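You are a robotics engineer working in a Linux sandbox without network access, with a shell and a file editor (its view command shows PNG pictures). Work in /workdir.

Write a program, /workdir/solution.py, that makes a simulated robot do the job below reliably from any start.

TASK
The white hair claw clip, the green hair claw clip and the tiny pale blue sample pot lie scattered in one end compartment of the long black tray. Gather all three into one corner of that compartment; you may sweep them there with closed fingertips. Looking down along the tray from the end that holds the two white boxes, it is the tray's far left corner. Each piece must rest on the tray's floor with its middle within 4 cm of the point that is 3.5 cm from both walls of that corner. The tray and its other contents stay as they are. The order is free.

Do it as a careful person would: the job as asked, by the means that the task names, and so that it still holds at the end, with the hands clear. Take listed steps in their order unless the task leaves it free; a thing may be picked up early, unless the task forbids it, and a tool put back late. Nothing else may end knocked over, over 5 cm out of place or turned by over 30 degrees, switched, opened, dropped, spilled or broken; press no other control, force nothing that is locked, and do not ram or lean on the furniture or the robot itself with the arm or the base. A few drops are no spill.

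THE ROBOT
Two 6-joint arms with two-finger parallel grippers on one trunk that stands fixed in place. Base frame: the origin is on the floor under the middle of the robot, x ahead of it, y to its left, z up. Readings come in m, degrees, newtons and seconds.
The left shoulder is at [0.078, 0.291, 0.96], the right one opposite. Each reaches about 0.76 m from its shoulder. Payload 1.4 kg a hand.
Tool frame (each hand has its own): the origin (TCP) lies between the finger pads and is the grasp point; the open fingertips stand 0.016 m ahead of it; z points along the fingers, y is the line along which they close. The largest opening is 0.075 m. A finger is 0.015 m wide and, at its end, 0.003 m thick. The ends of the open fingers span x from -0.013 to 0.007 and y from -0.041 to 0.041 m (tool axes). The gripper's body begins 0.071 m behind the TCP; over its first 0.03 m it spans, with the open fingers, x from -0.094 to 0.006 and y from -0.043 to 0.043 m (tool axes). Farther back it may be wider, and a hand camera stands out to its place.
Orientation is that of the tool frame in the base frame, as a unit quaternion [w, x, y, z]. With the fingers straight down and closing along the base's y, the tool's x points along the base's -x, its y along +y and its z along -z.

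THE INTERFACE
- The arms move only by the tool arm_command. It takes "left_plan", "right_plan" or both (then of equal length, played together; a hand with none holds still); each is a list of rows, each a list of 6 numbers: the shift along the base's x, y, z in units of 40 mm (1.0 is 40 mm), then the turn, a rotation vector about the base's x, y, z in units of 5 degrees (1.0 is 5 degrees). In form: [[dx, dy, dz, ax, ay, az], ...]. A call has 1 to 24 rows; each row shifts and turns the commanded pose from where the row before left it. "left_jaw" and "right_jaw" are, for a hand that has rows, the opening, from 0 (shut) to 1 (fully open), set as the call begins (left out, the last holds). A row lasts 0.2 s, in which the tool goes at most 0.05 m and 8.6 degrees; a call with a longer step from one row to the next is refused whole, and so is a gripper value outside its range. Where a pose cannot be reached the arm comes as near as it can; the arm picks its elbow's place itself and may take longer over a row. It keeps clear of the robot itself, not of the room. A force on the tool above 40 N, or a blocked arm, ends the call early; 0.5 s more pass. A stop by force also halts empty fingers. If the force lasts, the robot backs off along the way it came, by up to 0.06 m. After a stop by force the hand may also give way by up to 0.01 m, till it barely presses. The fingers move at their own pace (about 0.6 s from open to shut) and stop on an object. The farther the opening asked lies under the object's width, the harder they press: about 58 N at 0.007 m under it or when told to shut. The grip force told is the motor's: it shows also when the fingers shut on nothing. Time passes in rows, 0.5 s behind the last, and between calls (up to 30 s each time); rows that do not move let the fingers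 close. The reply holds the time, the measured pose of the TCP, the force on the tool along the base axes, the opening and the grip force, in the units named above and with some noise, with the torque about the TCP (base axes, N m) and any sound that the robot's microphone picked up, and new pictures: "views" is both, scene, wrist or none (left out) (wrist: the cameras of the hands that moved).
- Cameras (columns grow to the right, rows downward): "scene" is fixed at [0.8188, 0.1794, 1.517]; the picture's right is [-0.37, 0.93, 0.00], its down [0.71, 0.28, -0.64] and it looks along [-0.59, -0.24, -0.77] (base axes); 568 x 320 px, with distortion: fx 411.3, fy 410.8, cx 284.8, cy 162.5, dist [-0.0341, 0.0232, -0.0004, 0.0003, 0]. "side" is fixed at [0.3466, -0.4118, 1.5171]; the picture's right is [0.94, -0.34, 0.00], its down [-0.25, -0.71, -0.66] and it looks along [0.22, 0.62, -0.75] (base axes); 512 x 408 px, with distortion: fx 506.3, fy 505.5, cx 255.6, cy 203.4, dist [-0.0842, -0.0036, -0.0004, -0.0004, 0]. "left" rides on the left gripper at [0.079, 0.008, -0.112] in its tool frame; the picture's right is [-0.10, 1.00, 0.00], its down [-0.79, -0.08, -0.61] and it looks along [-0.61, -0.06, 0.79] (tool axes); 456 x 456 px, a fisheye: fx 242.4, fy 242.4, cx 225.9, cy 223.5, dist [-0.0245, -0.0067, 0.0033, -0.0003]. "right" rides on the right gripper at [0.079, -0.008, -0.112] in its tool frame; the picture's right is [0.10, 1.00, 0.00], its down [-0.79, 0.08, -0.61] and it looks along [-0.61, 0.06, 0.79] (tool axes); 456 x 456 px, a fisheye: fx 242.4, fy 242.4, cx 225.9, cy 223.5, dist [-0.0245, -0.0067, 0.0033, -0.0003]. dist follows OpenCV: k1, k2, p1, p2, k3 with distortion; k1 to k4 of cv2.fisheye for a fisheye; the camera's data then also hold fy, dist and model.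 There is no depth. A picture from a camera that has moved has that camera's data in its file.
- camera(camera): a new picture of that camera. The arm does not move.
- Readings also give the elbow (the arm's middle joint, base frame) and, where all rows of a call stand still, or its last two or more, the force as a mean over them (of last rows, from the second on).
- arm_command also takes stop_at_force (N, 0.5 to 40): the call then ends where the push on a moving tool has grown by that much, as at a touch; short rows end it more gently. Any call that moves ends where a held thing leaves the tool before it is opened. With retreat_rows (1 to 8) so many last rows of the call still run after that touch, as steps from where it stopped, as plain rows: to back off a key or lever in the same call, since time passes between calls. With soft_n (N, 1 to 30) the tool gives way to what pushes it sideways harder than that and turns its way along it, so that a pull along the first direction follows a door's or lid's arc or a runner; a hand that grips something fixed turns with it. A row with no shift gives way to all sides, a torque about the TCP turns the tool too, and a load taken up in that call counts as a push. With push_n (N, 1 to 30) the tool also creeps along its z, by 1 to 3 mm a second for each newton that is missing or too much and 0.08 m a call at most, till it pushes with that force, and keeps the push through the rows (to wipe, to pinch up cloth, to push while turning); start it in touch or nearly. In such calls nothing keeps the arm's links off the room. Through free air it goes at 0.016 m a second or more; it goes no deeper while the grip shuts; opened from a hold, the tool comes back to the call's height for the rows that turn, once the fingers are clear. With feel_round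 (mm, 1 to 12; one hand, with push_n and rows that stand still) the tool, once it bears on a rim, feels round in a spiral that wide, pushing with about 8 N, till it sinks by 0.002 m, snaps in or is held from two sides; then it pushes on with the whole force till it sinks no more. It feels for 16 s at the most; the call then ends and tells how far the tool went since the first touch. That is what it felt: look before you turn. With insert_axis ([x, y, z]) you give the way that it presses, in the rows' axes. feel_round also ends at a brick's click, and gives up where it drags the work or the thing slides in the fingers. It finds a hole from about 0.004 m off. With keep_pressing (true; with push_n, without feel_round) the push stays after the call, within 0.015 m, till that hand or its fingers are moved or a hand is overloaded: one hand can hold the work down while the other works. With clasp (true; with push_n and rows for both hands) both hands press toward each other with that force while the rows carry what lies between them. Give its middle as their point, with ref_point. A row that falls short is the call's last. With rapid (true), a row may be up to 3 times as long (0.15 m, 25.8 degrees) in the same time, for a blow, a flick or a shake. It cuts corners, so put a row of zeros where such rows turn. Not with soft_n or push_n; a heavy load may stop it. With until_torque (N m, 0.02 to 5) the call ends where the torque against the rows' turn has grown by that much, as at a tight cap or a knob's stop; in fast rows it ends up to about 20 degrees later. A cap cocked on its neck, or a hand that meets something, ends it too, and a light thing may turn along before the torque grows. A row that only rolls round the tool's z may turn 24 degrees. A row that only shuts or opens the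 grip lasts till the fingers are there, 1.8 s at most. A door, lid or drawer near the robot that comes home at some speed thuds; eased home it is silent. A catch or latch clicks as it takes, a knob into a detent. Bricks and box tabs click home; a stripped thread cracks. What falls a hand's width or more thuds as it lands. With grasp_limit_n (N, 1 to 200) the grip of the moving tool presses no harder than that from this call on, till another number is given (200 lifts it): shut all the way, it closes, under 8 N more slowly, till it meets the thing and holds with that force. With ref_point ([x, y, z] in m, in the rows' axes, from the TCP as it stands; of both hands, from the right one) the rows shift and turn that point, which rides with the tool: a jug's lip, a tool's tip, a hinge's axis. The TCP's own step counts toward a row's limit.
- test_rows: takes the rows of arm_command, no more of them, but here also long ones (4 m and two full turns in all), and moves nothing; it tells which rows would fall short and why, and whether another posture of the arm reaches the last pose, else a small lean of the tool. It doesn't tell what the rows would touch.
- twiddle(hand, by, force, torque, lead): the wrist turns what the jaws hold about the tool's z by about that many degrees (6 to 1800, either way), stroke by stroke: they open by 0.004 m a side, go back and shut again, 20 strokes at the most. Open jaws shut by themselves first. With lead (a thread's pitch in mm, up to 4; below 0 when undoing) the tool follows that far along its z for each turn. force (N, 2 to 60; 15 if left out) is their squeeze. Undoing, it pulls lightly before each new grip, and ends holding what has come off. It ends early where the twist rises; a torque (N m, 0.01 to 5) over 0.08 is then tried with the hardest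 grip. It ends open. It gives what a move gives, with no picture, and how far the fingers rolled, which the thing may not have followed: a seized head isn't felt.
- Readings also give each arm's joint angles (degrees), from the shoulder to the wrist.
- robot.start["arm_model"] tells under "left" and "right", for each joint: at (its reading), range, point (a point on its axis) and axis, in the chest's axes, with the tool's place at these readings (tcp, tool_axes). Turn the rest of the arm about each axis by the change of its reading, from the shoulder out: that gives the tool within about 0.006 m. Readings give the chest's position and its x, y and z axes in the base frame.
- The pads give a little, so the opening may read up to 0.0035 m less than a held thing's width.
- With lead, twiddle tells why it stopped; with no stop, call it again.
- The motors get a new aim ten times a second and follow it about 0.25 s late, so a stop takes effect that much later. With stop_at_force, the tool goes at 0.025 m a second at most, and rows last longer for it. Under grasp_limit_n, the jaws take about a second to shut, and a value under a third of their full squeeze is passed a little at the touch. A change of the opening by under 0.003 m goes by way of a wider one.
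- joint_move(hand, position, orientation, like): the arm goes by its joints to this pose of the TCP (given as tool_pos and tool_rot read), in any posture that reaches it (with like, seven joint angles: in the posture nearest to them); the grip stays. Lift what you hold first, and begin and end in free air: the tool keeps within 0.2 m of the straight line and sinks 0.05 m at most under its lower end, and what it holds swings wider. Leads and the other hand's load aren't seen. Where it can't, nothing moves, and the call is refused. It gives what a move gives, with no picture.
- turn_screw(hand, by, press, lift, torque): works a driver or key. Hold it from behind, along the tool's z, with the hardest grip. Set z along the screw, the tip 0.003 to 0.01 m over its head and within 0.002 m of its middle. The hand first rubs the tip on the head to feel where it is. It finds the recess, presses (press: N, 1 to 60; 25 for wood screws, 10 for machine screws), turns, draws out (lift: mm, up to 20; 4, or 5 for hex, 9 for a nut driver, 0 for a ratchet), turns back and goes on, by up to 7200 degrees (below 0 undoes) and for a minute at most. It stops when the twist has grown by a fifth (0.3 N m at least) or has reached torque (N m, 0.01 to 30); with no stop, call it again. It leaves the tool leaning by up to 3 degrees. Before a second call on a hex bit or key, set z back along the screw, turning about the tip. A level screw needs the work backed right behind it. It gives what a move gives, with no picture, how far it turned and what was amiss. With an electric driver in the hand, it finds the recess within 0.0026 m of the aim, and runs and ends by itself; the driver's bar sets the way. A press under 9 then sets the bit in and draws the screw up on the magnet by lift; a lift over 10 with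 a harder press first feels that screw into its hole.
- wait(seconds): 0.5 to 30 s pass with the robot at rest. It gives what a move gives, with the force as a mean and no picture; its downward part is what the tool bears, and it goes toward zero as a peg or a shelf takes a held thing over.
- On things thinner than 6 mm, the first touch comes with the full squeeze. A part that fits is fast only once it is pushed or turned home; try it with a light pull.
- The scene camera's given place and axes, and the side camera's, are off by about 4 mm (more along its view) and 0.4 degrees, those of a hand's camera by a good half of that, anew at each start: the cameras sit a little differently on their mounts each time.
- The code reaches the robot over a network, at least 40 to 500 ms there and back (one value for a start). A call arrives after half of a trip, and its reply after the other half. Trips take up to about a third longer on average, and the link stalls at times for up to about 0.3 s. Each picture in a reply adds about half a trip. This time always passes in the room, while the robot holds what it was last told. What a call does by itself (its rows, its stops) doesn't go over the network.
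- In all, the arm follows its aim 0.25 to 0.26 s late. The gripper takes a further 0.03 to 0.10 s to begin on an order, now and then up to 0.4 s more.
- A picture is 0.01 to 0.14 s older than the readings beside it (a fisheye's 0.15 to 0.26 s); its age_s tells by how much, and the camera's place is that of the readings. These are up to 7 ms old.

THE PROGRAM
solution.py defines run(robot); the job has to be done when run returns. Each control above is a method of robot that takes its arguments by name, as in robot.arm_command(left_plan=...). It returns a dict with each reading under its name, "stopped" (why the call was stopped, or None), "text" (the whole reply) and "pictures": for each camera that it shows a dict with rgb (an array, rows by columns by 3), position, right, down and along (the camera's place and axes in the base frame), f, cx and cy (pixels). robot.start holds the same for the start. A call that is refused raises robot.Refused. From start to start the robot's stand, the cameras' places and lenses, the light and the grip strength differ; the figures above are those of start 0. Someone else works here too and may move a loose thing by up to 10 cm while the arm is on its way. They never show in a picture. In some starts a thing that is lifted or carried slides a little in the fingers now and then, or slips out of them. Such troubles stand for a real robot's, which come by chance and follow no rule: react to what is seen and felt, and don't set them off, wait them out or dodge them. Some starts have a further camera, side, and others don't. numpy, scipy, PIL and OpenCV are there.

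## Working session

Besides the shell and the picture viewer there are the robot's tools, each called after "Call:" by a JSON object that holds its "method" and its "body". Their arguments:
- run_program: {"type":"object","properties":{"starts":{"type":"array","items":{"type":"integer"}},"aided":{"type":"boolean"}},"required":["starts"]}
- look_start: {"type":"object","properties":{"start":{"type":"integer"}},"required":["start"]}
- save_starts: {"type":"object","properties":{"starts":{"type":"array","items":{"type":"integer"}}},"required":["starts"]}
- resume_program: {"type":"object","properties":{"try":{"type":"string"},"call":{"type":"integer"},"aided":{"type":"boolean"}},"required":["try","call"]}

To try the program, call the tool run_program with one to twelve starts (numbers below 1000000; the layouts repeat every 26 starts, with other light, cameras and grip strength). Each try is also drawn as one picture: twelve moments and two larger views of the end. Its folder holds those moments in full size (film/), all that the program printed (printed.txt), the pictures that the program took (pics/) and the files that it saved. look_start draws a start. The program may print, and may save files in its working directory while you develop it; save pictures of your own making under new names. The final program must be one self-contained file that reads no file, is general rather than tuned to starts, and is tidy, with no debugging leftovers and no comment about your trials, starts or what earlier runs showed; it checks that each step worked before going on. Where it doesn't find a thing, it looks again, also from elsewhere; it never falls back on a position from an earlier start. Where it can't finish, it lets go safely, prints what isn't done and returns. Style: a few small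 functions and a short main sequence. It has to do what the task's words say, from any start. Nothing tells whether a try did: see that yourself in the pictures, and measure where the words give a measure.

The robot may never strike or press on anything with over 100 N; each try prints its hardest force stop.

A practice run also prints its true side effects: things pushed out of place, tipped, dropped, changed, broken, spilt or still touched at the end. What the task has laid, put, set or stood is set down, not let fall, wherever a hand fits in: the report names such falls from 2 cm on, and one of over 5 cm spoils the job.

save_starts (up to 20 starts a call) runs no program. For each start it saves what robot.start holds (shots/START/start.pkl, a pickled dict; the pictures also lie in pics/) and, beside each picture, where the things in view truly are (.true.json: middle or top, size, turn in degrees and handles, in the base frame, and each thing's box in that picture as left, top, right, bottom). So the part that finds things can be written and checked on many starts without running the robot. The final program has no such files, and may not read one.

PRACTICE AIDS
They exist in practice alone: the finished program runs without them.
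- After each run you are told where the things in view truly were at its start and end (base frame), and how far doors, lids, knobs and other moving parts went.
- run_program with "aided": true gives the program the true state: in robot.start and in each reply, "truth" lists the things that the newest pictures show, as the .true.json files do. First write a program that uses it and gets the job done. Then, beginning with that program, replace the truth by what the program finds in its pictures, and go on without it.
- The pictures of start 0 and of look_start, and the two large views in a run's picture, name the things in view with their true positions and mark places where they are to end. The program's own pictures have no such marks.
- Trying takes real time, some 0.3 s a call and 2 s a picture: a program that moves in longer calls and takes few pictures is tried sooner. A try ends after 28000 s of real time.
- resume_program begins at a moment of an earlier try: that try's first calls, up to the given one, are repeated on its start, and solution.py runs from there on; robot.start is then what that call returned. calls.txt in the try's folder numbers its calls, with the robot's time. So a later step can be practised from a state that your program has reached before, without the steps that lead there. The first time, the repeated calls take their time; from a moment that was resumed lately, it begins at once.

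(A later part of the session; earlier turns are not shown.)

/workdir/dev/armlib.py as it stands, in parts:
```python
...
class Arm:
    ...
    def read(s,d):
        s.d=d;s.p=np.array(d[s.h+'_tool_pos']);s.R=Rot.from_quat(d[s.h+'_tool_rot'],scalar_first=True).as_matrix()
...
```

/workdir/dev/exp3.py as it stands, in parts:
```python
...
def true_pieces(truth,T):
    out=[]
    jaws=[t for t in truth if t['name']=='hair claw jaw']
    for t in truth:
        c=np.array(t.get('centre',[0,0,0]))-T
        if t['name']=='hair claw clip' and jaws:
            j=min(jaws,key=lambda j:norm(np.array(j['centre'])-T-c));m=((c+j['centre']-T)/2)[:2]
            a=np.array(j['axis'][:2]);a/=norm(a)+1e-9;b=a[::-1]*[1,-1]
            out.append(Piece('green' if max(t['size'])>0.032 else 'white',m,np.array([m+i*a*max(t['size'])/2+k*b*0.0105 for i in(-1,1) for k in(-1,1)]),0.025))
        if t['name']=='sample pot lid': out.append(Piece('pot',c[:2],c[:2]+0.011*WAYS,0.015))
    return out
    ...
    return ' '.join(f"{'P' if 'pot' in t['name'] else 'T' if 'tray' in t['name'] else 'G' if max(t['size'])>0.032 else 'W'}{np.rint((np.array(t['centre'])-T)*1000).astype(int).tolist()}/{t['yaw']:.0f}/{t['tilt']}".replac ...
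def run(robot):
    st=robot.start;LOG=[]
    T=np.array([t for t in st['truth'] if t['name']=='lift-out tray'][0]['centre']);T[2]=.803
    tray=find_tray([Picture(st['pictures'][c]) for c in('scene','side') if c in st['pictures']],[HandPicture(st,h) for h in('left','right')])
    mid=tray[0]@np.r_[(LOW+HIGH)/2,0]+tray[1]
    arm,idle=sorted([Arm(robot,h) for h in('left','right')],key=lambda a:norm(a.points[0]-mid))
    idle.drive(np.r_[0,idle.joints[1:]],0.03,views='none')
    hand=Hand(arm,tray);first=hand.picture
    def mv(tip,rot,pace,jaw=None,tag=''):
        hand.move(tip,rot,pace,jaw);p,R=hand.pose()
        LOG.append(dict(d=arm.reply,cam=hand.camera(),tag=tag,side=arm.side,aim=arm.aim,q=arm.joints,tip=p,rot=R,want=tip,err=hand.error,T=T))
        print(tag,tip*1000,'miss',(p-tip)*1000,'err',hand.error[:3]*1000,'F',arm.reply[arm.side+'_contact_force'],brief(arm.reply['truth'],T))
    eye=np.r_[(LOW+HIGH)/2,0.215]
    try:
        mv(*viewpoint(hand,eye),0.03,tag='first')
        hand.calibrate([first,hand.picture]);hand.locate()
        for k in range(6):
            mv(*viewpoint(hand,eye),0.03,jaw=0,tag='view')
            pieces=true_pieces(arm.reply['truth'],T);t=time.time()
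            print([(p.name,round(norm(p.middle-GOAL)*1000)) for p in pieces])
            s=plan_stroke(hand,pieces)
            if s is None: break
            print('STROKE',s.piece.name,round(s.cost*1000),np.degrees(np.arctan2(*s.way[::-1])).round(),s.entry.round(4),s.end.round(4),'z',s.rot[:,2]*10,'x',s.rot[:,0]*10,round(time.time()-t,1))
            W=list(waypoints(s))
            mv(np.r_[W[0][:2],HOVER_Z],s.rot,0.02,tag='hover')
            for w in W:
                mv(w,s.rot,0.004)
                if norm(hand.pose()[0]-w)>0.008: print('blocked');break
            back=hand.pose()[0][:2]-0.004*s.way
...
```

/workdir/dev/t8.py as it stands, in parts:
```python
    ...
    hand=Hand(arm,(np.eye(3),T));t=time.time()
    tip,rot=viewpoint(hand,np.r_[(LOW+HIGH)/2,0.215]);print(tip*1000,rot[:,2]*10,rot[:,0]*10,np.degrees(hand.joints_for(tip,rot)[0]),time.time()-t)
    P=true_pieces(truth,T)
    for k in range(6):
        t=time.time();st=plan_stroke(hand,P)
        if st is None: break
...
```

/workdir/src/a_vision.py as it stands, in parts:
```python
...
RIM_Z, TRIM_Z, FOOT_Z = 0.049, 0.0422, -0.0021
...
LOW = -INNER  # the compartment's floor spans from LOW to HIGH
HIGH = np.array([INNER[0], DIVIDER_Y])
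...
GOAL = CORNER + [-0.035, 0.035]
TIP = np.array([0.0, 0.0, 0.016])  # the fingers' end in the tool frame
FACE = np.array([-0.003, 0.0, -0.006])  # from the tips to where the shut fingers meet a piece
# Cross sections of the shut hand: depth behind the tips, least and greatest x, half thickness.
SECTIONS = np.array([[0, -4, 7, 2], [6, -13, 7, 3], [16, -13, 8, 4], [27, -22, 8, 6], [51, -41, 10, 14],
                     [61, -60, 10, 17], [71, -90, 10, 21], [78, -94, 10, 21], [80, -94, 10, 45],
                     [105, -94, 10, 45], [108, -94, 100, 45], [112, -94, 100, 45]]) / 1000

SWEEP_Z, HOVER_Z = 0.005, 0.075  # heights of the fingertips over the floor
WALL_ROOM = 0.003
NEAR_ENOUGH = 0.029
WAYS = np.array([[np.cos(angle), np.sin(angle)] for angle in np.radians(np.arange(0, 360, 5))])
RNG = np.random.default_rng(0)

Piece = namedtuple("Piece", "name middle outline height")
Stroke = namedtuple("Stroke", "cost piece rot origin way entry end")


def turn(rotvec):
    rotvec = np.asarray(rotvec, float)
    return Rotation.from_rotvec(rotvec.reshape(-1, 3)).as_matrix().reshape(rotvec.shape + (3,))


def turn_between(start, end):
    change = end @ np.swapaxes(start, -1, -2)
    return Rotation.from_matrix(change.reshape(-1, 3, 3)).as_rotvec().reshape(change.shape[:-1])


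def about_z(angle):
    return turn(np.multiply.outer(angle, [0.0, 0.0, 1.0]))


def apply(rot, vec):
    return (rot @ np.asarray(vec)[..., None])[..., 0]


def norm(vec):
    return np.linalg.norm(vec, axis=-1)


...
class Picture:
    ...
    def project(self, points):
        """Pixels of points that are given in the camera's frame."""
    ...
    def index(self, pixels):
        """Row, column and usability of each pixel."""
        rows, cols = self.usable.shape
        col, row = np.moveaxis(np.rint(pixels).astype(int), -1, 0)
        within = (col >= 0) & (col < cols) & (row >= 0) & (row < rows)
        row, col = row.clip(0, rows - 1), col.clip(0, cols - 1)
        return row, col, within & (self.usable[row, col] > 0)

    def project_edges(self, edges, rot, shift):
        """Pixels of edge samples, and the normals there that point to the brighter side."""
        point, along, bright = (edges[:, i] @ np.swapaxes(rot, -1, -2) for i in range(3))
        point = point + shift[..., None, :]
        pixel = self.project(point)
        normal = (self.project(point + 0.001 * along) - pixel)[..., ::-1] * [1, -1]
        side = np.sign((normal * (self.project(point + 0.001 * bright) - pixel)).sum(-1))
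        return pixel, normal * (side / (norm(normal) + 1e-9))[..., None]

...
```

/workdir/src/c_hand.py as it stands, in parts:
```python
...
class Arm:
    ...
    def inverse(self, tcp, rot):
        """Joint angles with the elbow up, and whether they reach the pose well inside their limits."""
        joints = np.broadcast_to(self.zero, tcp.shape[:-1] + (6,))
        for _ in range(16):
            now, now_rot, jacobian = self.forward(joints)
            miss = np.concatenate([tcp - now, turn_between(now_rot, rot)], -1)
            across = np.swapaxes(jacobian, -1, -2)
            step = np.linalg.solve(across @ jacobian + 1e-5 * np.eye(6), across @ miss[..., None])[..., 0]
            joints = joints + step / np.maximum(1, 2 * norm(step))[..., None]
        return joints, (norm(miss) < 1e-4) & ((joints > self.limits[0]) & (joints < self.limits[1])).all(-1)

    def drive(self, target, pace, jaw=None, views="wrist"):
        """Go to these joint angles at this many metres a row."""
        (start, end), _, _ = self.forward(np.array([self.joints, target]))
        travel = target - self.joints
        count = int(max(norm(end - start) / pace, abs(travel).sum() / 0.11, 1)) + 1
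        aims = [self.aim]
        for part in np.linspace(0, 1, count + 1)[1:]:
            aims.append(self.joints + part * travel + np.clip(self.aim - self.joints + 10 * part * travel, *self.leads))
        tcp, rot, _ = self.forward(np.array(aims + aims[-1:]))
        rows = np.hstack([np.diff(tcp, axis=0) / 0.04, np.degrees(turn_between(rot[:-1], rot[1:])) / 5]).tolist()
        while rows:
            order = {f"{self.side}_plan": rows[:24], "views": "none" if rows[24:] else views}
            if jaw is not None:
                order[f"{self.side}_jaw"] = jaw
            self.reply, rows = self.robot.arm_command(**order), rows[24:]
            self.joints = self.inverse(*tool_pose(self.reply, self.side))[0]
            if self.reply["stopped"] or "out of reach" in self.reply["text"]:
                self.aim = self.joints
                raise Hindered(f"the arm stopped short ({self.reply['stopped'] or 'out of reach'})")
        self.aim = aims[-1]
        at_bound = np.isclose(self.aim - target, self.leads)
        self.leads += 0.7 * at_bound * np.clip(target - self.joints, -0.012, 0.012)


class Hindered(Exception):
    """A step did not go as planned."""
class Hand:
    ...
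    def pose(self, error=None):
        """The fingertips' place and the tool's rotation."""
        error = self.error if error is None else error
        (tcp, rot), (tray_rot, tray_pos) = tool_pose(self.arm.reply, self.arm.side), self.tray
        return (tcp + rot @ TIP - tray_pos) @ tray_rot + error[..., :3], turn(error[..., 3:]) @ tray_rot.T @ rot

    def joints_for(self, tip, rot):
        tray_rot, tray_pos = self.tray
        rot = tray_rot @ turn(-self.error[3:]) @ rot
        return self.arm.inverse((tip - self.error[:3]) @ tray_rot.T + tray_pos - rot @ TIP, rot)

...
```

View /tmp/m.png

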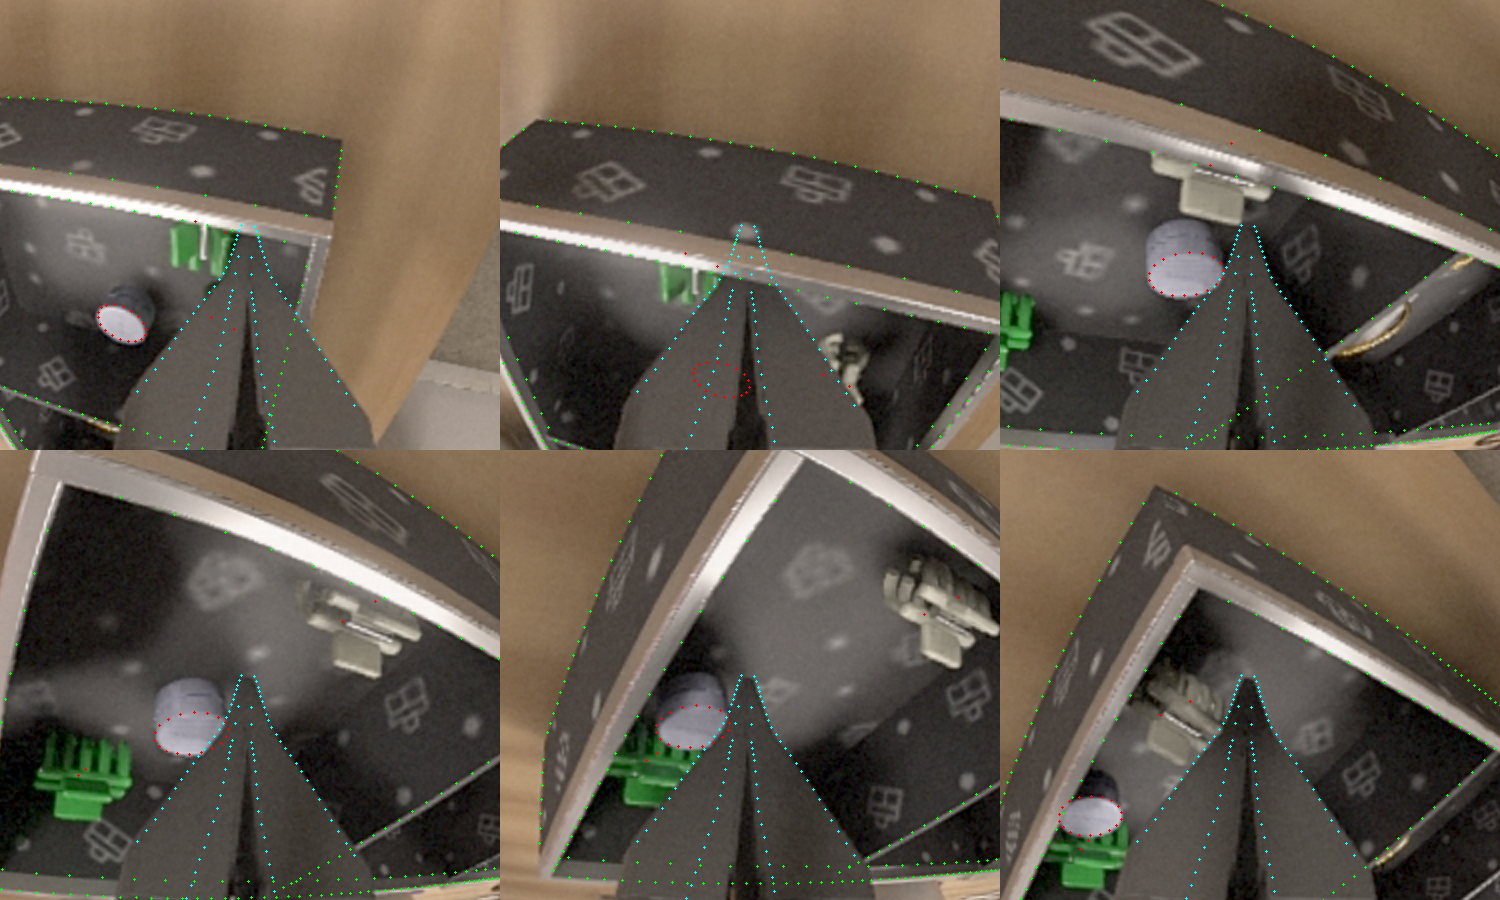

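```bash
cd /workdir && cat > src/d_plan.py <<'E'


# ---------------------------------------------------------------- planning the strokes

def blade_rotation(way, rake, lean, flip):
    """The tool's rotation with the fingers' flat side facing a level direction.

    The wrist stands ahead of the tips by rake and to their left by lean, per unit of height.
    """
    rake, lean, flip = (np.asarray(value)[..., None] for value in (rake, lean, flip))
    ahead = at_height(way, 0)
    left = np.cross([0, 0, 1], ahead)
    z = -([0, 0, 1] + rake * ahead + lean * left)
    y = flip * np.cross(z, left)
    axes = np.stack([np.cross(y, z), y, z], -1)
    return axes / np.linalg.norm(axes, axis=-2, keepdims=True)


def postures(ways):
    """Every mix of way, rake, lean and flip."""
    number, *rest = (values.ravel() for values in np.meshgrid(
        np.arange(len(ways)), np.linspace(-0.4, 0.3, 8), np.linspace(-0.5, 0.5, 9), [-1, 1]))
    return ways[number], *rest


def hand_points(rot, depth=SECTIONS[-1, 0]):
    """Points along the edges of the shut hand, as seen from its tips."""
    depths = np.arange(0, depth, 0.003)
    back, front, half = (np.interp(depths, SECTIONS[:, 0], column) for column in SECTIONS.T[1:])
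    return np.vstack([np.c_[x, y, -depths] for x in (back, front) for y in (-half, half)]) @ transposed(rot)


def line_span(origin, way, low, high):
    """From where to where a line runs inside a box."""
    way = np.where(abs(way) < 1e-6, 1e-6, way)
    first, last = np.where(way > 0, low, high), np.where(way > 0, high, low)
    return ((first - origin) / way).max(-1), ((last - origin) / way).min(-1)


def free_span(middle, way, rot, height, room):
    """The stretch of a line where the hand, lowered to this height, has that room from the walls."""
    points = hand_points(rot) - (rot @ FACE)[..., None, :]
    heights = points[..., 2:] - points[..., 2:].min(-2, keepdims=True) + height
    sunk = np.where(heights < RIM_Z + 0.003, points[..., :2], 0)
    return line_span(middle, way, LOW + room - sunk.min(-2), HIGH - room - sunk.max(-2))


def stroke_pose(stroke, along, height):
    """The tips' place and the tool's rotation; the wrist hangs back as the tips leave the wall."""
    rake = np.clip(stroke.rake - (along - stroke.landing) / 0.25, np.minimum(stroke.rake, -0.3), stroke.rake)
    rot = blade_rotation(stroke.way, rake, stroke.lean, stroke.flip)
    spot = stroke.middle + np.asarray(along)[..., None] * stroke.way - (rot @ FACE)[..., :2]
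    return at_height(spot, height - hand_points(rot, 0.01)[..., 2].min(-1)), rot


def extent(points):
    """How far a shape reaches in each of WAYS."""
    return (points[..., :2] @ WAYS.T).max(-2)


def possible_strokes(hand, piece, others):
    """The safest stroke on a piece for each direction in which the hand can get behind it."""
    way, rake, lean, flip = postures(WAYS[WAYS @ (GOAL - piece.middle) > -0.01])
    rot, middle = blade_rotation(way, rake, lean, flip), piece.middle + 0 * way
    touch = ((piece.outline - piece.middle) @ way.T).min(0) - SECTIONS[0, 3]
    entry = np.maximum((free_span(middle, way, rot, ENTRY_Z, 0)[0] + touch) / 2, touch - 0.007)
    landing, end = free_span(middle, way, rot, SWEEP_Z, WALL_ROOM)
    landing, end = np.maximum(landing, entry), np.minimum(end, touch + way @ (GOAL - piece.middle) + 0.02)
    tips = extent(hand_points(rot, ENTRY_Z) + at_height(middle + entry[:, None] * way, 0)[:, None])
    room = np.min([touch - entry] + [(-extent(-other.outline) - tips).max(1) for other in others], axis=0)
    risk = 0.02 * ((rake + 0.15) ** 2 + lean ** 2) + 0.2 * (landing - entry) + 1000 * (room.clip(None, 0.006) - 0.006) ** 2
    strokes = Stroke(middle, way, rake, lean, flip, entry, landing, touch, end, risk)
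    strokes = select(strokes, np.argsort(risk))
    strokes = select(strokes, (strokes.risk < 0.08) & (strokes.end > np.maximum(strokes.landing, strokes.touch)))
    for place, height in (("entry", HOVER_Z), ("landing", SWEEP_Z), ("end", SWEEP_Z), ("end", HOVER_Z)):
        if len(strokes.way):
            strokes = select(strokes, hand.joints_for(*stroke_pose(strokes, getattr(strokes, place), height))[1])
    return select(strokes, np.unique(strokes.way, axis=0, return_index=True)[1])


def select(strokes, which):
    return Stroke(*(values[which] for values in strokes))


def run_to_piece(piece, other, offset, way):
    """How far a piece slides before it meets another one that is displaced by offset."""
    slope = way @ WAYS.T + 1e-9
    runs = (extent(other.outline) + extent(-piece.outline) + offset @ WAYS.T) / slope
    meets, leaves = np.where(slope < 0, runs, -1).max(1), np.where(slope > 0, runs, 1).min(1)
    return np.where(leaves > abs(meets), meets.clip(0), 1)


def slide(pieces, shifts, mover, way):
    """After what run of the mover each piece is carried along, and at what run the first meets a wall."""
    runs = np.zeros((len(pieces), len(pieces), len(way)))
    for i, j in itertools.permutations(range(len(pieces)), 2):
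        runs[i, j] = run_to_piece(pieces[i], pieces[j], shifts[j] - shifts[i], way)
    carried = (runs[mover][:, None] + runs).min(0)
    to_wall = [line_span(shift, way, np.minimum(LOW - piece.outline.min(0), -0.001),
                         np.maximum(HIGH - piece.outline.max(0), 0.001))[1] for piece, shift in zip(pieces, shifts)]
    return carried, (carried + to_wall).min(0)


def play_through(pieces, options, order, count=1500):
    """Try random strokes on the pieces in this order; gives the best cost and its first stroke."""
    shifts, cost, strokes = np.zeros((len(pieces), count, 2)), 0, []
    for mover in order:
        stray = norm(GOAL - pieces[mover].middle) - options[mover].way @ (GOAL - pieces[mover].middle)
        odds = np.exp(-(options[mover].risk + stray) / 0.015)
        stroke = select(options[mover], RNG.choice(len(odds), count, p=odds / odds.sum()))
        carried, jam = slide(pieces, shifts, mover, stroke.way)
        wish = stroke.end - stroke.touch - (shifts[mover] * stroke.way).sum(1) - RNG.uniform(0, 0.035, count)
        run = np.minimum(wish, jam - 0.008)
        moved = (run - carried).clip(0)
        shifts += moved[..., None] * stroke.way
        cost += 0.005 + stroke.risk + 0.2 * (moved.sum(0) - run) + (run < np.maximum(stroke.landing - stroke.touch, 0.004))
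        strokes.append(stroke._replace(end=stroke.touch + run))
    off = norm(np.array([piece.middle for piece in pieces])[:, None] + shifts - GOAL)
    cost += np.interp(off, [0, 0.015, 0.022, 0.03, 0.04, 0.2], [0, 0.002, 0.007, 0.04, 0.1, 0.4]).sum(0)
    return cost.min(), select(strokes[0], cost.argmin())


def plan_stroke(hand, pieces):
    """The first stroke of the best way found to gather the pieces, or None."""
    options = [possible_strokes(hand, piece, pieces[:i] + pieces[i + 1:]) for i, piece in enumerate(pieces)]
    movable = [i for i, strokes in enumerate(options) if len(strokes.way)]
    plans = [play_through(pieces, options, order)
             for length in (1, 2, 3) for order in itertools.permutations(movable, length)]
    cost, stroke = min(plans, key=lambda plan: plan[0], default=(1, None))
    return stroke if cost < 1 else None


def viewpoint(hand, avoid=None):
    """A tool pose nearby from which the camera sees the whole compartment from above."""
    rot = blade_rotation(*postures(WAYS[:len(WAYS) // 2:3]))
    eye = at_height((LOW + HIGH) / 2 + 0.03 * rot[:, :2, 0], 0.22)
    tip = eye + rot @ (TIP + hand.mount[1] @ hand.mount[0])
    spots = np.array(list(itertools.product(*np.linspace(LOW - 0.01, HIGH + 0.01, 5).T, [0, RIM_Z])))
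    seen = hand.picture.index(hand.picture.project((spots - eye[:, None]) @ rot @ hand.mount[0].T))[2]
    joints, reachable = hand.joints_for(tip, rot)
    cost = 0.3 * norm(joints - hand.arm.joints) + 10 * rot[:, 2, 2] - 10 * seen.mean(1)
    cost[~reachable | (tip[:, 2] < HOVER_Z)] = np.inf
    if np.isinf(cost.min()):
        raise Hindered("the compartment is out of reach")
    return tip[cost.argmin()], rot[cost.argmin()]
E
python3 - <<'E'
s=open('/workdir/src/a_vision.py').read()
s=s.replace('[0, -4, 7, 2]','[0, -10, 7, 2]').replace('FACE = np.array([-0.003, 0.0, -0.006])','FACE = np.array([-0.003, 0.0, -0.002])')
s=s.replace('SWEEP_Z, HOVER_Z = 0.005, 0.075','SWEEP_Z, ENTRY_Z, HOVER_Z = 0.006, 0.021, 0.075').replace('WALL_ROOM = 0.003','WALL_ROOM = 0.004')
s=s.replace('"cost piece rot origin way entry end"','"middle way rake lean flip entry landing touch end risk"').replace('name middle outline height','name middle outline')
s=s.replace('''def turn(rotvec)''','''def transposed(rot):
    return np.swapaxes(rot, -1, -2)


def at_height(spot, z):
    return np.stack(np.broadcast_arrays(spot[..., 0], spot[..., 1], z), -1)


def turn(rotvec)''').replace('end @ np.swapaxes(start, -1, -2)','end @ transposed(start)').replace('@ np.swapaxes(rot, -1, -2) for','@ transposed(rot) for')
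open('/workdir/src/a_vision.py','w').write(s)
s=open('/workdir/src/c_hand.py').read()
s=s.replace('''count = int(max(norm(end - start) / pace, abs(travel).sum() / 0.11, 1)) + 1''','''count = int(max(norm(end - start) / pace, abs(travel).sum() / 0.09)) + 2''')
s=s.replace('np.linspace(0, 1, count + 1)[1:]:','np.sin(np.linspace(0, np.pi / 2, count + 1)[1:]) ** 2:').replace('0.7 * at_bound * np.clip(target - self.joints, -0.012, 0.012)','0.4 * at_bound * np.clip(target - self.joints, -0.008, 0.008)')
open('/workdir/src/c_hand.py','w').write(s)
s=open('/workdir/dev/exp3.py').read()
s=s.replace(',0.025))','))').replace('WAYS,0.015))','WAYS))').replace('viewpoint(hand,eye)','viewpoint(hand)')
a=s.index('            s=plan_stroke');b=s.index('    finally')
s=s[:a]+'''            if all(norm(p.middle-GOAL)<NEAR_ENOUGH for p in pieces): break
            s=plan_stroke(hand,pieces)
            if s is None: break
            print('STROKE',say(s),round(time.time()-t,1))
            mv(*stroke_pose(s,s.entry,HOVER_Z),0.02,tag='hover')
            W=[(s.entry,0.04),(s.entry,0.029),(s.entry,ENTRY_Z),((s.entry+s.landing)/2,(ENTRY_Z+SWEEP_Z)/2)]+[(a,SWEEP_Z) for a in np.linspace(s.landing,s.end,int((s.end-s.landing)/0.014)+2)]
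            for a,z in W:
                w,r=stroke_pose(s,a,z);mv(w,r,0.004)
                if norm(hand.pose()[0]-w)>0.008: print('blocked');break
            back=hand.pose()[0][:2]-0.003*s.way
            mv(np.r_[back,0.02],r,0.004,tag='up')
            mv(np.r_[back,HOVER_Z],r,0.015,tag='up')
'''+s[b:]+'''
def say(s): return f"{s.middle*1000} way {np.degrees(np.arctan2(*s.way[::-1])):.0f} rake {s.rake:.1f} lean {s.lean:.2f} flip {s.flip} room {(s.touch-s.entry)*1000:.1f} land {(s.landing-s.touch)*1000:.1f} risk {s.risk*1000:.0f} -> {(s.middle+(s.end-s.touch)*s.way)*1000}"
'''
open('/workdir/dev/exp3.py','w').write(s)
s=open('/workdir/dev/t8.py').read()
s=s.replace("viewpoint(hand,np.r_[(LOW+HIGH)/2,0.215])","viewpoint(hand)")
a=s.index('        t=time.time();st=plan');b=s.index('    print([(p.name')
s=s[:a]+'''        if all(norm(p.middle-GOAL)<NEAR_ENOUGH for p in P): break
        t=time.time();st=plan_stroke(hand,P)
        if st is None: break
        i=np.argmin([norm(p.middle-st.middle) for p in P]);c,_=slide(P,np.zeros((3,1,2)),i,st.way[None]);sh=(st.end-st.touch-c).clip(0)*st.way
        P=[p._replace(middle=p.middle+d,outline=p.outline+d) for p,d in zip(P,sh)]
        print(' ',P[i].name,say(st),round(time.time()-t,1))
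'''+s[b:]
open('/workdir/dev/t8.py','w').write(s)
E
cat src/a_vision.py src/b_tray.py src/c_hand.py src/d_plan.py dev/exp3.py > solution.py; python3 dev/t8.py
```

```text
0 left [[-143.0, -83.0, 27.0, -83.0, 7.0, -113.0], [168.0, 113.0, 170.0, 83.0, 173.0, 113.0]] [ 365.6 -270.4 1008.9]
[ 20.2 -68.7  94. ] [  1.  -0. -10.] [ -0. -10.   0.] [ 21.6  48.2  51.9  74.6  92.1 111.5] 0.15883946418762207
  pot [  0. -89.] way -50 rake 0.1 lean -0.12 flip 1 room 5.7 land -3.9 risk 3 -> [  39.  -135.5] 2.4
  white [-42. -99.] way -15 rake 0.1 lean 0.38 flip 1 room 3.1 land 3.1 risk 14 -> [  28.8 -118. ] 2.7
  green [ -35.5 -145. ] way -10 rake 0.1 lean 0.12 flip -1 room 6.5 land -5.5 risk 2 -> [  27.6 -156.1] 2.5
[('green', 17), ('white', 22), ('pot', 16)]
1 right  [ 356.   268.9 1008.4]
[   8.2 -168.1   92.3] [  0.  -0. -10.] [ 0. 10.  0.] [ 17.1  48.4  51.6  80.   90.  107.1] 0.18378639221191406
  white [-42. -99.] way 0 rake 0.1 lean -0.12 flip -1 room 4.5 land -1.6 risk 4 -> [ 27.4 -99. ] 2.5
  green [ -35.5 -145. ] way -5 rake -0.0 lean 0.12 flip -1 room 6.0 land -3.0 risk 1 -> [  45.1 -152.1] 2.0
  pot [ 48.9 -89. ] way -100 rake 0.3 lean -0.38 flip -1 room 4.6 land -4.4 risk 9 -> [  43.  -122.6] 1.9
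[('green', 17), ('white', 13), ('pot', 20)]
2 right  [ 363.8  268.8 1008.8]
[  32.4 -167.8   96.5] [ 2.  -0.  -9.8] [ 0. 10.  0.] [ 15.9  58.7  32.8  77.6  93.1 105.6] 0.14855217933654785
  green [ -35.5 -145. ] way 5 rake -0.0 lean -0.12 flip -1 room 5.6 land -2.5 risk 2 -> [  42.1 -138.2] 2.0
  white [-42. -99.] way 5 rake 0.1 lean -0.50 flip -1 room 4.3 land -1.0 risk 10 -> [ 18.6 -93.7] 2.6
  white [ 18.6 -93.7] way -85 rake 0.2 lean -0.50 flip -1 room 5.4 land -5.4 risk 8 -> [  21.9 -130.7] 2.0
[('green', 15), ('white', 14), ('pot', 20)]
3 right  [ 345.7  279.4 1008.2]
[  20.5 -167.7   93.6] [  1.  -0. -10.] [ 0. 10.  0.] [ 23.1  50.2  48.5  76.1  92.2 113. ] 0.1935575008392334
  white [-42. -99.] way 5 rake 0.1 lean -0.38 flip -1 room 4.5 land -1.5 risk 7 -> [ 27.4 -92.9] 2.5
  green [ -35.5 -145. ] way 0 rake -0.0 lean 0.00 flip -1 room 6.5 land -3.9 risk 1 -> [  47.4 -145. ] 1.6
  pot [ 48.9 -84.7] way -95 rake 0.2 lean -0.50 flip -1 room 2.1 land 2.9 risk 29 -> [  45.6 -122.5] 1.7
[('green', 18), ('white', 12), ('pot', 21)]
```

```bash
cd /workdir && python3 - <<'E'
s=open('/workdir/src/d_plan.py').read()
s=s.replace('''        shifts += moved[..., None] * stroke.way
        cost += 0.005 + stroke.risk + 0.2 * (moved.sum(0) - run) + (run < np.maximum(stroke.landing - stroke.touch, 0.004))
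''','''        too_short = run < np.maximum(stroke.landing - stroke.touch, 0.004)
        cost += 0.005 + stroke.risk + 0.4 * (moved.sum(0) - run) + norm(shifts[mover]) + too_short
        shifts += moved[..., None] * stroke.way
''')
open('/workdir/src/d_plan.py','w').write(s)
E
cat src/a_vision.py src/b_tray.py src/c_hand.py src/d_plan.py dev/exp3.py > solution.py; python3 dev/t8.py
```

```text
0 left [[-143.0, -83.0, 27.0, -83.0, 7.0, -113.0], [168.0, 113.0, 170.0, 83.0, 173.0, 113.0]] [ 365.6 -270.4 1008.9]
[ 20.2 -68.7  94. ] [  1.  -0. -10.] [ -0. -10.   0.] [ 21.6  48.2  51.9  74.6  92.1 111.5] 0.14915871620178223
  pot [  0. -89.] way -50 rake 0.1 lean -0.12 flip 1 room 5.7 land -3.9 risk 3 -> [  39.  -135.5] 2.1
  green [ -35.5 -145. ] way -10 rake 0.1 lean 0.12 flip -1 room 6.5 land -5.5 risk 2 -> [  22.7 -155.3] 2.5
  white [-42. -99.] way -20 rake 0.1 lean 0.38 flip 1 room 2.6 land 7.4 risk 18 -> [  24.7 -123.3] 2.6
[('green', 19), ('white', 18), ('pot', 13)]
1 right  [ 356.   268.9 1008.4]
[   8.2 -168.1   92.3] [  0.  -0. -10.] [ 0. 10.  0.] [ 17.1  48.4  51.6  80.   90.  107.1] 0.16093873977661133
  green [ -35.5 -145. ] way 5 rake 0.1 lean 0.00 flip -1 room 6.3 land -4.9 risk 2 -> [  49.2 -137.6] 2.5
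  pot [  0. -89.] way -65 rake 0.2 lean -0.25 flip -1 room 5.4 land -3.0 risk 5 -> [  26.9 -146.8] 2.2
  white [-42. -99.] way -15 rake 0.3 lean -0.38 flip -1 room 2.4 land 1.6 risk 20 -> [  28.7 -117.9] 2.7
[('green', 17), ('white', 22), ('pot', 9)]
2 right  [ 363.8  268.8 1008.8]
[  32.4 -167.8   96.5] [ 2.  -0.  -9.8] [ 0. 10.  0.] [ 15.9  58.7  32.8  77.6  93.1 105.6] 0.16623258590698242
  pot [  0. -89.] way -60 rake 0.1 lean -0.50 flip -1 room 5.8 land -4.9 risk 6 -> [  29.7 -140.4] 2.1
  green [ -35.5 -145. ] way -5 rake -0.0 lean -0.12 flip -1 room 5.2 land -1.1 risk 2 -> [  27.4 -150.5] 2.7
  white [-42. -99.] way -15 rake 0.1 lean -0.38 flip -1 room 0.2 land 10.1 risk 39 -> [  30.2 -118.4] 2.5
[('green', 12), ('white', 21), ('pot', 16)]
3 right  [ 345.7  279.4 1008.2]
[  20.5 -167.7   93.6] [  1.  -0. -10.] [ 0. 10.  0.] [ 23.1  50.2  48.5  76.1  92.2 113. ] 0.1673293113708496
  pot [  0. -89.] way -40 rake 0.2 lean -0.38 flip -1 room 7.0 land -7.0 risk 5 -> [  50.8 -131.6] 2.1
  green [ -35.5 -145. ] way -5 rake -0.0 lean 0.00 flip -1 room 5.3 land -1.5 risk 2 -> [  27.7 -150.5] 2.1
  white [-42. -99.] way -15 rake 0.2 lean -0.38 flip -1 room 1.4 land 5.3 risk 28 -> [  27.7 -117.7] 2.4
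[('green', 12), ('white', 22), ('pot', 20)]
```

```bash
cd /workdir && python3 - <<'E'
s=open('/workdir/src/d_plan.py').read()
a=s.index('def blade_rotation');b=s.index('def hand_points')
s=s[:a]+'''def blade_rotation(way, twist, rake, lean, flip):
    """The tool's rotation with the fingers' flat side facing a level way, but for a twist.

    The wrist stands ahead of the tips by rake and to their left by lean, per unit of height.
    """
    rake, lean, flip = (np.asarray(value)[..., None] for value in (rake, lean, flip))
    ahead = apply(about_z(twist), at_height(way, 0))
    left = np.cross([0, 0, 1], ahead)
    z = -([0, 0, 1] + rake * ahead + lean * left)
    y = flip * np.cross(z, left)
    axes = np.stack([np.cross(y, z), y, z], -1)
    return axes / np.linalg.norm(axes, axis=-2, keepdims=True)


def postures(ways, twists):
    """Every mix of way, twist, rake, lean and flip."""
    number, *rest = (values.ravel() for values in np.meshgrid(
        np.arange(len(ways)), twists, np.linspace(-0.4, 0.3, 8), np.linspace(-0.5, 0.5, 7), [-1, 1]))
    return ways[number], *rest


'''+s[b:]
a=s.index('def stroke_pose');b=s.index('def select')
s=s[:a]+'''def stroke_pose(stroke, along, height):
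    """The tips' place and the tool's rotation; once down, the hand turns square and its wrist hangs back."""
    run = np.maximum(along - stroke.landing, 0)
    rake = np.maximum(stroke.rake - run / 0.25, np.minimum(stroke.rake, -0.3))
    rot = blade_rotation(stroke.way, stroke.twist * np.maximum(1 - run / 0.025, 0), rake, stroke.lean, stroke.flip)
    spot = stroke.middle + np.asarray(along)[..., None] * stroke.way - (rot @ FACE)[..., :2]
    return at_height(spot, height - hand_points(rot, 0.01)[..., 2].min(-1)), rot


def extent(points):
    """How far a shape reaches in each of WAYS."""
    return (points[..., :2] @ WAYS.T).max(-2)


def run_to_contact(extents, obstacle, way):
    """How far a convex shape with these extents slides before it meets an outline; 1 if it never does."""
    slope = way @ WAYS.T + 1e-9
    runs = -(extents + extent(-obstacle)) / slope
    meets, leaves = np.where(slope > 0, runs, -1).max(1), np.where(slope < 0, runs, 1).min(1)
    return np.where(leaves > abs(meets), meets, 1)


def all_strokes(piece, others):
    """Strokes on a piece in many directions and postures, each with the risk of its way down."""
    way, twist, rake, lean, flip = posture = postures(WAYS[WAYS @ (GOAL - piece.middle) > -0.01], [-0.26, 0, 0.26])
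    rot, middle = blade_rotation(*posture), piece.middle + 0 * way
    tips = extent(hand_points(rot, 0.007) - (rot @ FACE)[:, None]) + middle @ WAYS.T
    touch = run_to_contact(tips - 0.1 * way @ WAYS.T, piece.outline, way) - 0.1
    entry = np.maximum((free_span(middle, way, rot, ENTRY_Z, 0)[0] + touch) / 2, touch - 0.007)
    landing, end = free_span(middle, way, rot, SWEEP_Z, WALL_ROOM)
    landing, end = np.maximum(landing, entry), np.minimum(end, touch + way @ (GOAL - piece.middle) + 0.02)
    gaps = [(-extent(-other.outline) - tips - entry[:, None] * way @ WAYS.T).max(1) - 0.002 for other in others]
    squeeze = np.maximum(0.006 - np.min([touch - entry] + gaps, axis=0), 0)
    risk = 0.03 * (twist ** 2 + (rake + 0.15) ** 2 + lean ** 2) + 0.2 * (landing - entry) + 1000 * squeeze ** 2
    strokes = select(Stroke(middle, *posture, entry, landing, touch, end, risk), np.argsort(risk))
    return select(strokes, (strokes.risk < 0.08) & (strokes.end > np.maximum(strokes.landing, strokes.touch)))


def safest_strokes(hand, strokes):
    """For each direction, the first of these strokes that the arm can reach."""
    for place, height in (("entry", HOVER_Z), ("landing", SWEEP_Z), ("end", SWEEP_Z), ("end", HOVER_Z)):
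        if len(strokes.way):
            strokes = select(strokes, hand.joints_for(*stroke_pose(strokes, getattr(strokes, place), height))[1])
    return select(strokes, np.unique(strokes.way, axis=0, return_index=True)[1])


'''+s[b:]
a=s.index('def run_to_piece');b=s.index('def slide')
s=s[:a]+s[b:]
s=s.replace('''        runs[i, j] = run_to_piece(pieces[i], pieces[j], shifts[j] - shifts[i], way)''','''        shape = extent(pieces[i].outline) + (shifts[i] - shifts[j]) @ WAYS.T
        runs[i, j] = run_to_contact(shape, pieces[j].outline, way).clip(0)''')
s=s.replace('possible_strokes(hand, piece, pieces[:i] + pieces[i + 1:])','safest_strokes(hand, all_strokes(piece, pieces[:i] + pieces[i + 1:]))').replace('// 2:3]))','// 2:3], [0]))')
open('/workdir/src/d_plan.py','w').write(s)
s=open('/workdir/src/a_vision.py').read().replace('middle way rake','middle way twist rake');open('/workdir/src/a_vision.py','w').write(s)
s=open('/workdir/src/c_hand.py').read().replace('range(16)','range(12)');open('/workdir/src/c_hand.py','w').write(s)
s=open('/workdir/dev/exp3.py').read().replace(' rake {s.rake',' tw {s.twist} rake {s.rake').replace("        print(tag,tip*1000,","        print(tag,tip*1000,").replace("def run(robot):","_print=print\ndef run(robot):\n    F=open('trace.txt','w')\n    def print(*a): _print(*a,file=F,flush=True)");open('/workdir/dev/exp3.py','w').write(s)
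E
cat src/a_vision.py src/b_tray.py src/c_hand.py src/d_plan.py dev/exp3.py > solution.py; python3 dev/t8.py
```

```text
0 left [[-143.0, -83.0, 27.0, -83.0, 7.0, -113.0], [168.0, 113.0, 170.0, 83.0, 173.0, 113.0]] [ 365.6 -270.4 1008.9]
[ 20.2 -68.7  94. ] [  1.  -0. -10.] [ -0. -10.   0.] [ 21.6  48.2  51.9  74.6  92.1 111.5] 0.12469625473022461
  green [ -35.5 -145. ] way 0 tw 0.0 rake -0.0 lean 0.17 flip 1 room 5.9 land -2.9 risk 2 -> [  42.9 -145. ] 4.5
  white [-42. -99.] way -40 tw 0.26 rake 0.1 lean 0.33 flip 1 room 3.1 land 12.7 risk 19 -> [  23.4 -153.9] 4.3
  pot [  0. -89.] way -45 tw 0.0 rake -0.0 lean -0.17 flip 1 room 5.6 land -1.7 risk 2 -> [  31.6 -120.6] 3.9
[('green', 15), ('white', 17), ('pot', 19)]
1 right  [ 356.   268.9 1008.4]
[   8.2 -168.1   92.3] [  0.  -0. -10.] [ 0. 10.  0.] [ 17.1  48.4  51.6  80.   90.  107.1] 0.10452485084533691
  pot [  0. -89.] way -45 tw 0.0 rake -0.0 lean -0.33 flip -1 room 5.8 land 4.8 risk 6 -> [  51.2 -140.2] 4.1
  green [ -35.5 -145. ] way -5 tw 0.0 rake -0.0 lean 0.00 flip -1 room 5.1 land -1.0 risk 2 -> [  27.4 -150.5] 4.0
  white [-42. -99.] way -15 tw 0.26 rake 0.1 lean -0.17 flip -1 room 3.8 land 0.1 risk 10 -> [  29.5 -118.2] 4.2
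[('green', 12), ('white', 22), ('pot', 18)]
2 right  [ 363.8  268.8 1008.8]
[  32.4 -167.8   96.5] [ 2.  -0.  -9.8] [ 0. 10.  0.] [ 15.9  58.7  32.8  77.6  93.1 105.6] 0.09865236282348633
  pot [  0. -89.] way -55 tw 0.0 rake -0.0 lean -0.50 flip -1 room 5.4 land -0.7 risk 10 -> [  38.6 -144.1] 4.1
  green [ -35.5 -145. ] way -5 tw 0.0 rake -0.0 lean -0.17 flip -1 room 4.9 land -0.5 risk 4 -> [  22.6 -150.1] 4.9
  white [-42. -99.] way -15 tw 0.26 rake 0.1 lean -0.50 flip -1 room 3.0 land 2.7 risk 21 -> [  29.2 -118.1] 4.2
[('green', 15), ('white', 22), ('pot', 12)]
3 right  [ 345.7  279.4 1008.2]
[  20.5 -167.7   93.6] [  1.  -0. -10.] [ 0. 10.  0.] [ 23.1  50.2  48.5  76.1  92.2 113. ] 0.19016337394714355
  pot [  0. -89.] way -50 tw 0.0 rake 0.1 lean -0.33 flip -1 room 5.6 land -0.1 risk 7 -> [  46.9 -144.9] 4.0
  green [ -35.5 -145. ] way -5 tw 0.0 rake -0.0 lean 0.00 flip -1 room 5.1 land -1.0 risk 2 -> [  27.4 -150.5] 3.9
  white [-42. -99.] way -15 tw 0.26 rake 0.1 lean -0.33 flip -1 room 3.6 land 1.4 risk 14 -> [  30.8 -118.5] 4.0
[('green', 12), ('white', 21), ('pot', 17)]
```

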